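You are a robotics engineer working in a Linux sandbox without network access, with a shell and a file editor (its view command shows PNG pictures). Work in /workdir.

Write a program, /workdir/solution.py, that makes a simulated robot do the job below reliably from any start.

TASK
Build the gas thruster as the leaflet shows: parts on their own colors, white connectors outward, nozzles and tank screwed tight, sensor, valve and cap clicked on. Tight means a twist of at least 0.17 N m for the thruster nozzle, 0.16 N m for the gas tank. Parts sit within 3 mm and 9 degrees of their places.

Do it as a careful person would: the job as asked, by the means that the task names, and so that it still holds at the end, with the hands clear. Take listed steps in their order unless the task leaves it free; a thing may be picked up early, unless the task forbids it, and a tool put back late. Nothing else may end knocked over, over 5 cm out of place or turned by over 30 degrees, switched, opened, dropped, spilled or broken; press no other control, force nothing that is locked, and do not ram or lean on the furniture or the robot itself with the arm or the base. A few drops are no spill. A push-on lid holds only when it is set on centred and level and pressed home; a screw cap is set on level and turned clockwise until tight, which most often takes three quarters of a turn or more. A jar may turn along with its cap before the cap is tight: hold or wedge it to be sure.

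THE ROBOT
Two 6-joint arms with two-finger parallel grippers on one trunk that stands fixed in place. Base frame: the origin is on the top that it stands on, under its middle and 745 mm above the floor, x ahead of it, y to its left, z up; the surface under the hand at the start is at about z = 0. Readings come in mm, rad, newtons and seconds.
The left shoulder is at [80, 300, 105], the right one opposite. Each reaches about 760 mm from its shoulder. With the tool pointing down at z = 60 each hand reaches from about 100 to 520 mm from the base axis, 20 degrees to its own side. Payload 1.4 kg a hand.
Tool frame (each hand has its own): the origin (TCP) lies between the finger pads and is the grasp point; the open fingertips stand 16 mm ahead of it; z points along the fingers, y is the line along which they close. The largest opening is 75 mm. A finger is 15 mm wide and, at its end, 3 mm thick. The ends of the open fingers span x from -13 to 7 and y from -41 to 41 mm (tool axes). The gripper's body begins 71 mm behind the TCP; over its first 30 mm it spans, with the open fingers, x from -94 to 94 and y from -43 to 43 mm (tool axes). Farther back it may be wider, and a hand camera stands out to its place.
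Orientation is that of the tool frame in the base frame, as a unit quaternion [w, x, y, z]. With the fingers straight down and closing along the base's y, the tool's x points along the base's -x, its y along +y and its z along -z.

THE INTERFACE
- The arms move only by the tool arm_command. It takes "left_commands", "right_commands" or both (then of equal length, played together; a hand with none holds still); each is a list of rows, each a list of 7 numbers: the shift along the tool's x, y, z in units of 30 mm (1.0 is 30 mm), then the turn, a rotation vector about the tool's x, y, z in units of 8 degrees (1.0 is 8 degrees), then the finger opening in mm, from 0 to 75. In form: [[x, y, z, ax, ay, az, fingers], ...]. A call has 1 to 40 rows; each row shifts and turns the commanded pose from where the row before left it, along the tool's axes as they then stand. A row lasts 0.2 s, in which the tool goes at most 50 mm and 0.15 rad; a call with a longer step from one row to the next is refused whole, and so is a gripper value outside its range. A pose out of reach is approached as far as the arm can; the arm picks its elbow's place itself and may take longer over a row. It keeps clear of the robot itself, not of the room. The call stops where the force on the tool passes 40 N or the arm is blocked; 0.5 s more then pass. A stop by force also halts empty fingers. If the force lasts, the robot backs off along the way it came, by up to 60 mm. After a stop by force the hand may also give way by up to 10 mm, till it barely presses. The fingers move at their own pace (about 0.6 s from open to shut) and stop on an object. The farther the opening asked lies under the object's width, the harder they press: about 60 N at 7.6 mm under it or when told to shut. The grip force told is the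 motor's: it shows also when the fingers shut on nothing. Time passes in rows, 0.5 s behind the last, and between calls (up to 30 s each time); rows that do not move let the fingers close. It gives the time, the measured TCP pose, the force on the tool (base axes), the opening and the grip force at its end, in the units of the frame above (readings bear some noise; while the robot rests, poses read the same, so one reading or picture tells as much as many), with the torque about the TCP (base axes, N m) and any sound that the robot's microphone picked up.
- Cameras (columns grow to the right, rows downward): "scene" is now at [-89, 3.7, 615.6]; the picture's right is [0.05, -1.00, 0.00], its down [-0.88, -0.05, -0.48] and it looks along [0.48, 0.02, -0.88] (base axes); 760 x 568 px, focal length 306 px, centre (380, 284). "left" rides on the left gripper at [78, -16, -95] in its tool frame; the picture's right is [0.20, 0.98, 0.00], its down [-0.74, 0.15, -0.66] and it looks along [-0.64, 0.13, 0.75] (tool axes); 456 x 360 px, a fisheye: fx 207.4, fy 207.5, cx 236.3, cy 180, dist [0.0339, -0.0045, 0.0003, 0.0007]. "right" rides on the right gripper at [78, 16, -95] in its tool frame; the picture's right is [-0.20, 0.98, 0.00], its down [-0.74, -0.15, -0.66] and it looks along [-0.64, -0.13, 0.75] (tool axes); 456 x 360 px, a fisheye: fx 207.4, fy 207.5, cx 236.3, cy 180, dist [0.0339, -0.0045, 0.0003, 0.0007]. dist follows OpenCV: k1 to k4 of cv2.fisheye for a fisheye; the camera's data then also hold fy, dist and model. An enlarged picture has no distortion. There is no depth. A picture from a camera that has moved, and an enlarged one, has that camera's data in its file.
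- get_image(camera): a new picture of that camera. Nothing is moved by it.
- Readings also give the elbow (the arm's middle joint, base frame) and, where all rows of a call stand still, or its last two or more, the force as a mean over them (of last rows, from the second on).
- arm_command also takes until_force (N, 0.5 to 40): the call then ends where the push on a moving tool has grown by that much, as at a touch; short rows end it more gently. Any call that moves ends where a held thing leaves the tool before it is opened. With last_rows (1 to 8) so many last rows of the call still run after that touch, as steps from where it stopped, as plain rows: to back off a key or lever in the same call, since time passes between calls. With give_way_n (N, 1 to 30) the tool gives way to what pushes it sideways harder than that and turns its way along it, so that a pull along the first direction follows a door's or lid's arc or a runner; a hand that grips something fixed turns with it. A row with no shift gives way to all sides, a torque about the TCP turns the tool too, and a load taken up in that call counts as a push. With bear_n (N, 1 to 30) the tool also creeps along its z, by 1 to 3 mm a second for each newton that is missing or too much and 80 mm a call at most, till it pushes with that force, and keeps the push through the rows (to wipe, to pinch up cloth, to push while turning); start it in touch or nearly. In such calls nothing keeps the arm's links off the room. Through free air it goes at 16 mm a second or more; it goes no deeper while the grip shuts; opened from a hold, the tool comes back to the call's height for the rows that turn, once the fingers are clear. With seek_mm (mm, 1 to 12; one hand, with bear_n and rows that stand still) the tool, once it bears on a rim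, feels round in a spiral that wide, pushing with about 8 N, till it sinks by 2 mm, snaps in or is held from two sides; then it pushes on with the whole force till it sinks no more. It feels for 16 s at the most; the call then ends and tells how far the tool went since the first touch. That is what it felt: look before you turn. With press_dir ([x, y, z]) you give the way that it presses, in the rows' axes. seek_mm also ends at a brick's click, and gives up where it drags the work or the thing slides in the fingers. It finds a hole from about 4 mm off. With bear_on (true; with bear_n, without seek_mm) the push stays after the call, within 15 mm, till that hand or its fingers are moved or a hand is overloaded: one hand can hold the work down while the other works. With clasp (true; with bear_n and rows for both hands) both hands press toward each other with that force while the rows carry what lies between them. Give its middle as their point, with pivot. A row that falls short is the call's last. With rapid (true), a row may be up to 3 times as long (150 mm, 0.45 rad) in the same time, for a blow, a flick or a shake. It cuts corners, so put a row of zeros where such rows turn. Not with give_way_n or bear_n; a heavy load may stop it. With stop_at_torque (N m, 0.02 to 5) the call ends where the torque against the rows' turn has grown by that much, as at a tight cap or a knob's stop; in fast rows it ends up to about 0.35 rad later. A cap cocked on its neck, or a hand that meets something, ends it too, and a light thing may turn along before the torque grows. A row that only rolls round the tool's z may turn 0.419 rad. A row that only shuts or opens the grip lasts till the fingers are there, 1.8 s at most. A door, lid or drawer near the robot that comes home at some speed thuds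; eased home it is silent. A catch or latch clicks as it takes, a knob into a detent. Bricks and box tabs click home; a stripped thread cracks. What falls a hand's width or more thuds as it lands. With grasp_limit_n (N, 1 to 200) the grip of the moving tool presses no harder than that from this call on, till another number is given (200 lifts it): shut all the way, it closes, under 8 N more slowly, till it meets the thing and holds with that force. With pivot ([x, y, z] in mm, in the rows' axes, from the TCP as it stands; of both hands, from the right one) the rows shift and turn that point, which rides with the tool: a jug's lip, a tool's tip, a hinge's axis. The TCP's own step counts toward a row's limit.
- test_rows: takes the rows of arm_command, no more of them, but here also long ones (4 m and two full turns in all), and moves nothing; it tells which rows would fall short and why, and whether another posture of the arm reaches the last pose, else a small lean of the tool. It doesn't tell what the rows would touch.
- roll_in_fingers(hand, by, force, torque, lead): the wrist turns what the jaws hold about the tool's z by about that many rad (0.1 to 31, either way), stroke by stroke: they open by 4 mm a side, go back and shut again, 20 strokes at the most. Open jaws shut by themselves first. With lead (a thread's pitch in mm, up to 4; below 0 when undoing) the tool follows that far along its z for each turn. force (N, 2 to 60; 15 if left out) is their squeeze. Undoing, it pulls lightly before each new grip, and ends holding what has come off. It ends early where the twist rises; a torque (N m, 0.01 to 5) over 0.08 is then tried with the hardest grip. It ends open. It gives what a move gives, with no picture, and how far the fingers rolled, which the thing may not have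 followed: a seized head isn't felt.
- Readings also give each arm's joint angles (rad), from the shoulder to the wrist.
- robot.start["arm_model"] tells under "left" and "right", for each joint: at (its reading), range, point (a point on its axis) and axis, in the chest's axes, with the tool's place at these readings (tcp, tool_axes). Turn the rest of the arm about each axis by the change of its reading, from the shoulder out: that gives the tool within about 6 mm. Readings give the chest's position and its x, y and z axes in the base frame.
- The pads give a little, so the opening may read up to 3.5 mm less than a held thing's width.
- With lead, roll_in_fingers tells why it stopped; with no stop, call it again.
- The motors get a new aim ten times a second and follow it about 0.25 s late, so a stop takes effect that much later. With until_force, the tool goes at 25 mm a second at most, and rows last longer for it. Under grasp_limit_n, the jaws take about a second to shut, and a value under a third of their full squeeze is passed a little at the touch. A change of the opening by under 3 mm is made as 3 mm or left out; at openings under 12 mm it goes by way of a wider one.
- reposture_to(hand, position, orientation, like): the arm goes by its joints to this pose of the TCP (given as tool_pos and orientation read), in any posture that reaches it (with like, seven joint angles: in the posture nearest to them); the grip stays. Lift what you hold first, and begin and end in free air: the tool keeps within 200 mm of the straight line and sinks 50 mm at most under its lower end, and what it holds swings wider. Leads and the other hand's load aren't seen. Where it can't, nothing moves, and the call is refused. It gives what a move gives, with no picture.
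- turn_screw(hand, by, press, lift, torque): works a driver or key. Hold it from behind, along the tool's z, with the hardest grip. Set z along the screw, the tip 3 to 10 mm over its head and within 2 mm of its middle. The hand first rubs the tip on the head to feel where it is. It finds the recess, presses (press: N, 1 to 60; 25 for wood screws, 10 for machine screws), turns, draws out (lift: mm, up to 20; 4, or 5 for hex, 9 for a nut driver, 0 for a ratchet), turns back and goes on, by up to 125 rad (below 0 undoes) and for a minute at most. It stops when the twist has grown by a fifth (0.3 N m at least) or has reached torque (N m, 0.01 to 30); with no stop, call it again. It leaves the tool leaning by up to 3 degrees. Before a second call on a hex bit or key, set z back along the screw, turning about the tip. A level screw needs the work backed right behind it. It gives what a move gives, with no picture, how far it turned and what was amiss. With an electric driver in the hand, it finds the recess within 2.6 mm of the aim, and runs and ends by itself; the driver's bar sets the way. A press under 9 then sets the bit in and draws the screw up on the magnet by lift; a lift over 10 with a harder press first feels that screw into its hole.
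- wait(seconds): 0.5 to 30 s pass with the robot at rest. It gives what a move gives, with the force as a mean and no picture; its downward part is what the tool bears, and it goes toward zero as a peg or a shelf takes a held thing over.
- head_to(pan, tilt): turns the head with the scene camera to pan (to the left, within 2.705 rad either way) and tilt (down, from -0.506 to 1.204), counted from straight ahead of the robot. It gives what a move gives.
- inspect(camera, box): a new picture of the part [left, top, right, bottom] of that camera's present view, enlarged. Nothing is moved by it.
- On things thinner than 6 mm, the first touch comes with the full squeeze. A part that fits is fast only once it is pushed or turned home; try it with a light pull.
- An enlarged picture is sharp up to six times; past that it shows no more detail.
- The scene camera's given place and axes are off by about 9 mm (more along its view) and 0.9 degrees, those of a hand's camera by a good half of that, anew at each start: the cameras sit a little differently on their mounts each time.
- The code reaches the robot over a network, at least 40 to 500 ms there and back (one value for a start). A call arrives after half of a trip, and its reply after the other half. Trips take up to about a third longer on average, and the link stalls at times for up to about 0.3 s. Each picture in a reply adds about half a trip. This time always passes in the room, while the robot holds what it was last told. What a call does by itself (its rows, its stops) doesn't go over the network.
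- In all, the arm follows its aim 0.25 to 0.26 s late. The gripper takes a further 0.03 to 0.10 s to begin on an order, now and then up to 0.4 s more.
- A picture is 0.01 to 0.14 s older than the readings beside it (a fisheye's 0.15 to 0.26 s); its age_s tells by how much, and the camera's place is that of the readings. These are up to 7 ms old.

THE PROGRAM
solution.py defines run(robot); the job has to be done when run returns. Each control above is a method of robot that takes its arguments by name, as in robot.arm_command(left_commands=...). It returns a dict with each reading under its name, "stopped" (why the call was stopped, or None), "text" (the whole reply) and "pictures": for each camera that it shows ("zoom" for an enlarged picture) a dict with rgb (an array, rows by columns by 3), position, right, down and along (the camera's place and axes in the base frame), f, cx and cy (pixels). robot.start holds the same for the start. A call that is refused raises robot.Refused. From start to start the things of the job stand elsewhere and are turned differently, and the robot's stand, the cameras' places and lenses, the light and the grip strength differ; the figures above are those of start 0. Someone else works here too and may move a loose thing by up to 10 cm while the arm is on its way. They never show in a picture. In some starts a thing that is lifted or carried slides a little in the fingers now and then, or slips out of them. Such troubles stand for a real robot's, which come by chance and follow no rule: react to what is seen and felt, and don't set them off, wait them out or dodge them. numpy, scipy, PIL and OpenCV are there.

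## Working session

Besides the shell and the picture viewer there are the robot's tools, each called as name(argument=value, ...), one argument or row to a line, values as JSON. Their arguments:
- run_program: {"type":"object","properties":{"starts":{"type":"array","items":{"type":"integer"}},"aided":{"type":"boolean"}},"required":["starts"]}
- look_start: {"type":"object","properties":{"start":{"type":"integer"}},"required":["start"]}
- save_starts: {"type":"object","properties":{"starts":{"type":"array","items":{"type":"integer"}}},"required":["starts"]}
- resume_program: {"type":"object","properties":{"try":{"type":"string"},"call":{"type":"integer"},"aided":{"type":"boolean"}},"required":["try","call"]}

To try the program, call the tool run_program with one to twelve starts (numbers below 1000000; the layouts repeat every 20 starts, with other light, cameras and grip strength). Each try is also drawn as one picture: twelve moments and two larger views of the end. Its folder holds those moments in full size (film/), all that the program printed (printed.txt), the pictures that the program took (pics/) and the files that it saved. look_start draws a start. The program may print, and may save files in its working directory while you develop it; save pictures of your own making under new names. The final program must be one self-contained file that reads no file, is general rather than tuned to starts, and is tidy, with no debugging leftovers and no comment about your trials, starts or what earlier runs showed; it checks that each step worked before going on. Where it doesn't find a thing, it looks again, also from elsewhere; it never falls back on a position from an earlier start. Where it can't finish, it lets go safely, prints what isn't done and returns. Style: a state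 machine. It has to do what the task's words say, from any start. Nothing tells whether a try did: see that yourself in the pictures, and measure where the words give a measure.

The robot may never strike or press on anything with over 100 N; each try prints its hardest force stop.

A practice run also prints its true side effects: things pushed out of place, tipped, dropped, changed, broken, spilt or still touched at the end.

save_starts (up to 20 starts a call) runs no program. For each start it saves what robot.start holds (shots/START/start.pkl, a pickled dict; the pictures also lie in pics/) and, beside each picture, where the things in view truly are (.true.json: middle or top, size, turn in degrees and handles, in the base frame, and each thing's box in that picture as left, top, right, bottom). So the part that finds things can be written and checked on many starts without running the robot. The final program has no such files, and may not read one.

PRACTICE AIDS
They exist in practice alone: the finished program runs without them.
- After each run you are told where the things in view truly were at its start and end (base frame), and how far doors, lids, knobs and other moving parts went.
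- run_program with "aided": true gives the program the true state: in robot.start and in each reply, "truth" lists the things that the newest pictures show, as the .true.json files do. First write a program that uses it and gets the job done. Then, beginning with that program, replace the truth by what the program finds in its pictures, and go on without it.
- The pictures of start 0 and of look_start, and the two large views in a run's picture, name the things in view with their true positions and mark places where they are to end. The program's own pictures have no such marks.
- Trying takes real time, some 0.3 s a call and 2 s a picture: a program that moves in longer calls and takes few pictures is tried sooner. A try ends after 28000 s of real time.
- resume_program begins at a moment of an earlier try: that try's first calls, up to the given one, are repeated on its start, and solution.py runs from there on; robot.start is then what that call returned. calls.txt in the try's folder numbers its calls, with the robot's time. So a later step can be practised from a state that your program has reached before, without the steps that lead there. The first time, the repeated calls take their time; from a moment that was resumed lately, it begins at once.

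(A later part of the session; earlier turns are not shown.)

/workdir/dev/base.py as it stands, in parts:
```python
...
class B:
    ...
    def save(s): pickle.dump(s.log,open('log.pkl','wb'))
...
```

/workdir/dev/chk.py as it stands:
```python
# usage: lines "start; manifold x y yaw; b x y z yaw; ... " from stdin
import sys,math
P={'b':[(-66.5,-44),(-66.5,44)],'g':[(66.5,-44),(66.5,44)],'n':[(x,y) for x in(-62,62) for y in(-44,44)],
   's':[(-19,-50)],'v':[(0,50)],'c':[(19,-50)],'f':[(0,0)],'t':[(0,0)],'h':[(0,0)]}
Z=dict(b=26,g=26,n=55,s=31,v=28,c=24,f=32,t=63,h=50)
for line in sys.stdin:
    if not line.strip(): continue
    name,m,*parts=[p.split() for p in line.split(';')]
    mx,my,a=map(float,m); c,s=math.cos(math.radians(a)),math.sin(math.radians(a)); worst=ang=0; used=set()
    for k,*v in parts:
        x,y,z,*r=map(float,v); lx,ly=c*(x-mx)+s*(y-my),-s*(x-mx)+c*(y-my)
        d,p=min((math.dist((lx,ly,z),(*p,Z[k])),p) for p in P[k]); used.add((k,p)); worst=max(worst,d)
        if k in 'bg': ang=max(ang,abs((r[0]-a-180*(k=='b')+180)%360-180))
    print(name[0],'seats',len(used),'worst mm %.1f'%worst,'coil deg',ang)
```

```bash
cd /workdir && python3 dev/chk.py <<'EOF'
210;228 197 161;b 276 134 26 -19;b 304 217 26 -20;g 179 261 26 160;g 150 177 26 161;f 228 198 32;h 228 198 50;n 183 259 55;n 272 136 55;n 155 176 55;n 301 219 55;t 228 197 63;s 262 239 31;v 212 150 28;c 226 251 24
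211;331 -97 -50;b 256 -75 26 131;b 323 -18 26 129;g 340 -176 26 -50;g 408 -120 26 -50;h 331 -97 50;n 325 -21 55;n 405 -116 55;n 338 -173 55;n 258 -78 55;t 331 -97 63;s 281 -115 31;v 370 -65 28;c 305 -144 24
212;327 107 178;b 393 61 26 1;b 395 149 26 -3;g 259 65 26 178;g 263 153 26 178;f 327 107 32;h 327 108 50;n 264 65 55;n 391 149 55;n 267 153 55;n 388 61 55;t 327 107 63;s 348 157 31;v 326 57 28;c 310 158 24
214;340 -139 -46;b 325 -61 26 135;b 262 -122 26 133;g 354 -218 26 -46;g 417 -156 26 -47;h 339 -140 50;n 414 -153 55;n 351 -214 55;n 328 -64 55;n 265 -125 55;t 340 -139 63;s 290 -160 31;v 376 -104 28;c 317 -188 24
215;294 -311 0;b 228 -267 26 -180;b 228 -356 26 -178;g 361 -266 26 0;g 361 -355 26 0;h 294 -310 50;n 356 -266 55;n 357 -354 55;n 233 -355 55;n 232 -267 55;t 294 -311 63;s 276 -361 31;v 294 -261 28;c 314 -361 24
216;379 -110 -125;b 380 -30 26 55;b 453 -81 26 52;g 304 -139 26 -130;g 377 -190 26 -126;h 378 -110 50;n 307 -135 55;n 379 -186 55;n 450 -84 55;n 378 -34 55;t 379 -110 63;s 349 -65 31;v 420 -138 28;c 327 -97 24
217;433 -131 -98;b 399 -59 26 81;b 486 -72 26 82;g 467 -202 26 -99;g 380 -190 26 -98;f 433 -130 32;h 433 -131 50;n 398 -63 55;n 380 -186 55;n 467 -198 55;n 485 -76 55;t 433 -131 63;s 386 -105 31;v 482 -138 28;c 381 -142 24
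219;428 -346 19;b 350 -326 26 -161;b 380 -410 26 -162;g 475 -282 26 20;g 505 -365 26 20;h 427 -346 50;n 355 -325 55;n 384 -408 55;n 501 -367 55;n 472 -284 55;t 428 -346 63;s 426 -400 31;v 411 -299 28;c 462 -387 24
220;356 82 -94;b 405 145 26 85;b 317 151 26 85;g 395 12 26 -95;g 307 18 26 -95;f 356 82 32;h 356 81 50;n 404 140 55;n 317 147 55;n 308 23 55;n 395 17 55;t 356 82 63;s 307 104 31;v 406 78 28;c 305 66 24
223;279 -404 162;b 328 -465 26 -18;b 356 -382 26 -18;g 202 -426 26 162;g 229 -342 26 163;h 279 -404 50;n 351 -381 55;n 206 -427 55;n 233 -343 55;n 324 -465 55;t 279 -404 63;s 312 -362 31;v 263 -451 28;c 276 -350 24
229;384 -149 -51;b 308 -126 26 130;b 376 -70 26 129;g 460 -173 26 -51;g 392 -228 26 -51;h 383 -149 50;n 311 -129 55;n 379 -74 55;n 389 -225 55;n 457 -170 55;t 384 -149 63;s 333 -166 31;v 423 -118 28;c 357 -196 24
233;481 -210 17;b 430 -273 26 -161;b 404 -188 26 -163;g 531 -148 26 17;g 557 -233 26 18;f 480 -210 32;h 480 -209 50;n 527 -150 55;n 435 -271 55;n 408 -187 55;n 553 -234 55;t 481 -210 63;s 477 -264 31;v 466 -163 28;c 514 -252 24
EOF
md5sum solution.py runs/043_start216/solution.py; ls runs/043_start211/pics | tail -40 | tr '\n' ' '; ls runs/043_start211/pics | wc -l
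```

```text
210 seats 14 worst mm 1.2 coil deg 1.0
211 seats 13 worst mm 1.6 coil deg 1.0
212 seats 14 worst mm 1.1 coil deg 3.0
214 seats 13 worst mm 1.4 coil deg 1.0
215 seats 13 worst mm 1.4 coil deg 2.0
216 seats 13 worst mm 1.1 coil deg 5.0
217 seats 14 worst mm 1.1 coil deg 1.0
219 seats 13 worst mm 1.7 coil deg 1.0
220 seats 14 worst mm 1.0 coil deg 1.0
223 seats 13 worst mm 1.5 coil deg 1.0
229 seats 13 worst mm 1.0 coil deg 1.0
233 seats 14 worst mm 1.5 coil deg 2.0
d5aea4b66fe99055e87d99ee732e7524  solution.py
d5aea4b66fe99055e87d99ee732e7524  runs/043_start216/solution.py
721_zoom.json 721_zoom.png 729_zoom.json 729_zoom.png 731_zoom.json 731_zoom.png 732_zoom.json 732_zoom.png 743_zoom.json 743_zoom.png 744_zoom.json 744_zoom.png 748_zoom.json 748_zoom.png 762_zoom.json 762_zoom.png 764_zoom.json 764_zoom.png 765_zoom.json 765_zoom.png 768_zoom.json 768_zoom.png 769_zoom.json 769_zoom.png 877_zoom.json 877_zoom.png 878_zoom.json 878_zoom.png 882_zoom.json 882_zoom.png 892_zoom.json 892_zoom.png 895_zoom.json 895_zoom.png 896_zoom.json 896_zoom.png 912_zoom.json 912_zoom.png 913_zoom.json 913_zoom.png 272
```

View /workdir/runs/043_start216/film.png

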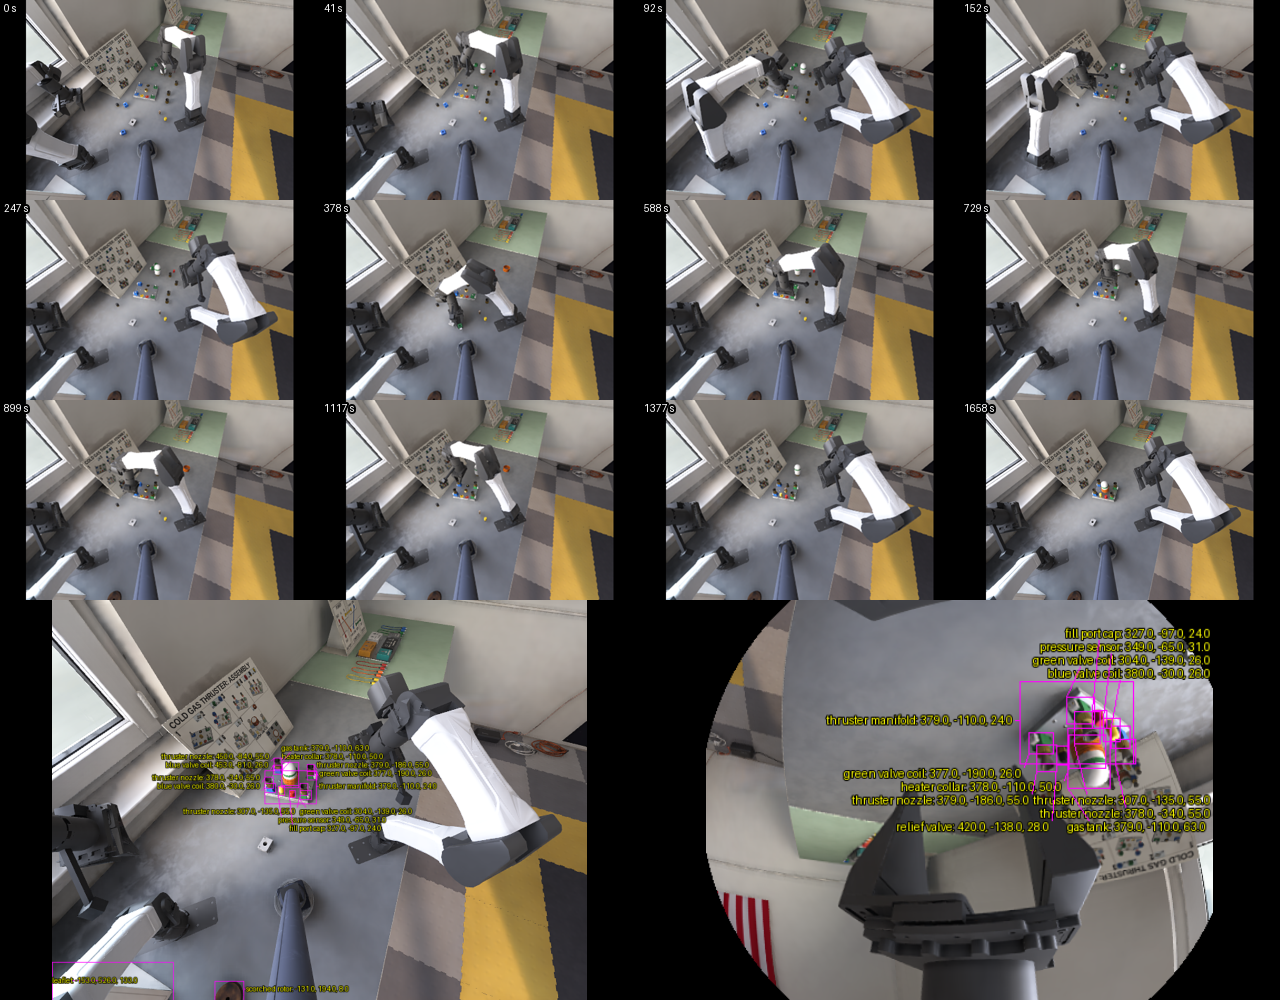

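```bash
cd /workdir && cat > dev/fm.py <<'EOF'
import glob,re,sys,os
from PIL import Image,ImageDraw
starts=[211,214,215,216,219,223,229]; W=170; N=7
M=Image.new('RGB',(W*N,W*len(starts)))
for r,s in enumerate(starts):
    fs=sorted(glob.glob(f'runs/043_start{s}/pics/*.png'),key=lambda f:int(os.path.basename(f).split('_')[0]))
    n=[int(os.path.basename(f).split('_')[0]) for f in fs]
    g=max(i for i in range(len(n)-1) if n[i+1]-n[i]>35)
    for c,i in enumerate(range(g-N+1,g+1)):
        im=Image.open(fs[i]).convert('RGB').resize((W,W)); ImageDraw.Draw(im).text((2,2),f'{s}:{n[i]}',fill='yellow'); M.paste(im,(c*W,r*W))
M.save('dev/filter_montage.png')
EOF
python3 dev/fm.py
```

```text
(no output)
```

View /workdir/dev/filter_montage.png

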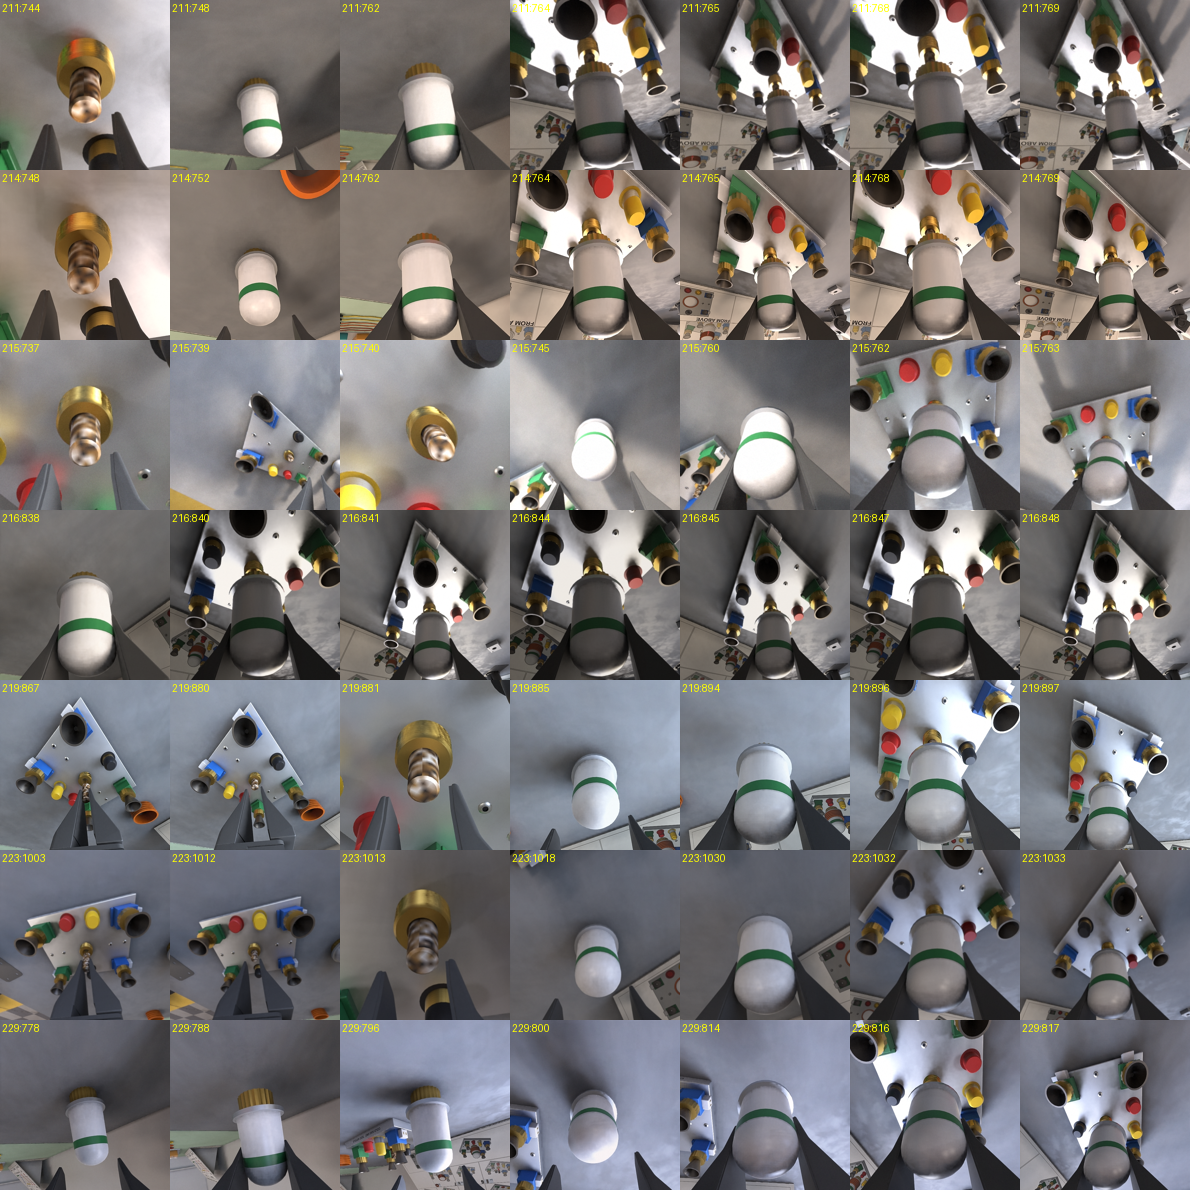

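```bash
cd /workdir && python3 - <<'EOF'
import glob,os
from PIL import Image,ImageDraw
W=150
rows=[(216,760,838),(229,740,778)]
M=Image.new('RGB',(W*8,W*6)); k=0
for s,a,b in rows:
    fs=[f for f in sorted(glob.glob(f'runs/043_start{s}/pics/*.png'),key=lambda f:int(os.path.basename(f).split('_')[0])) if a<=int(os.path.basename(f).split('_')[0])<b]
    print(s,len(fs))
    for f in fs[:32 if s==216 else 16]:
        im=Image.open(f).convert('RGB').resize((W,W)); ImageDraw.Draw(im).text((2,2),f'{s}:{os.path.basename(f)[:3]}',fill='yellow'); M.paste(im,(k%8*W,k//8*W)); k+=1
    k=32
M.save('dev/filter_montage2.png')
EOF
```

```text
216 17
229 8
```

View /workdir/dev/filter_montage2.png

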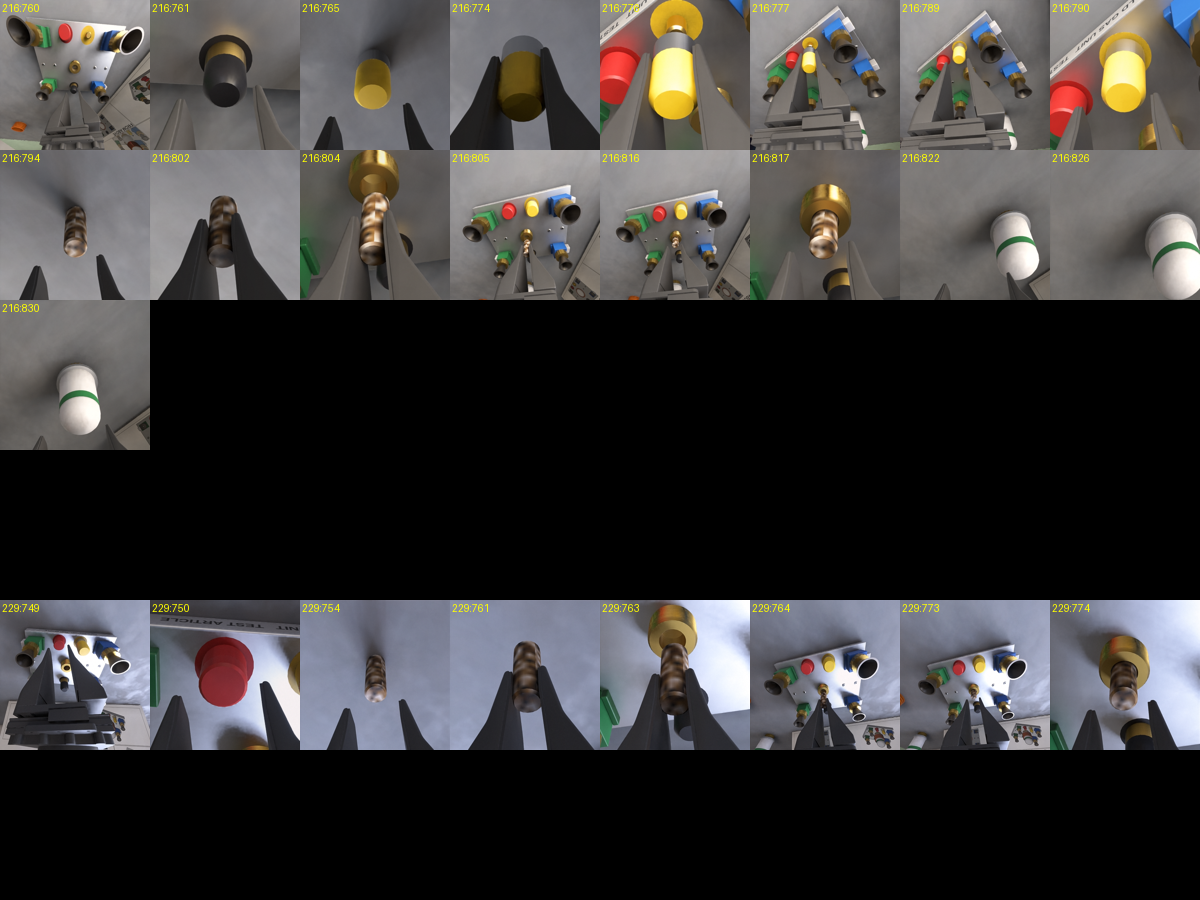

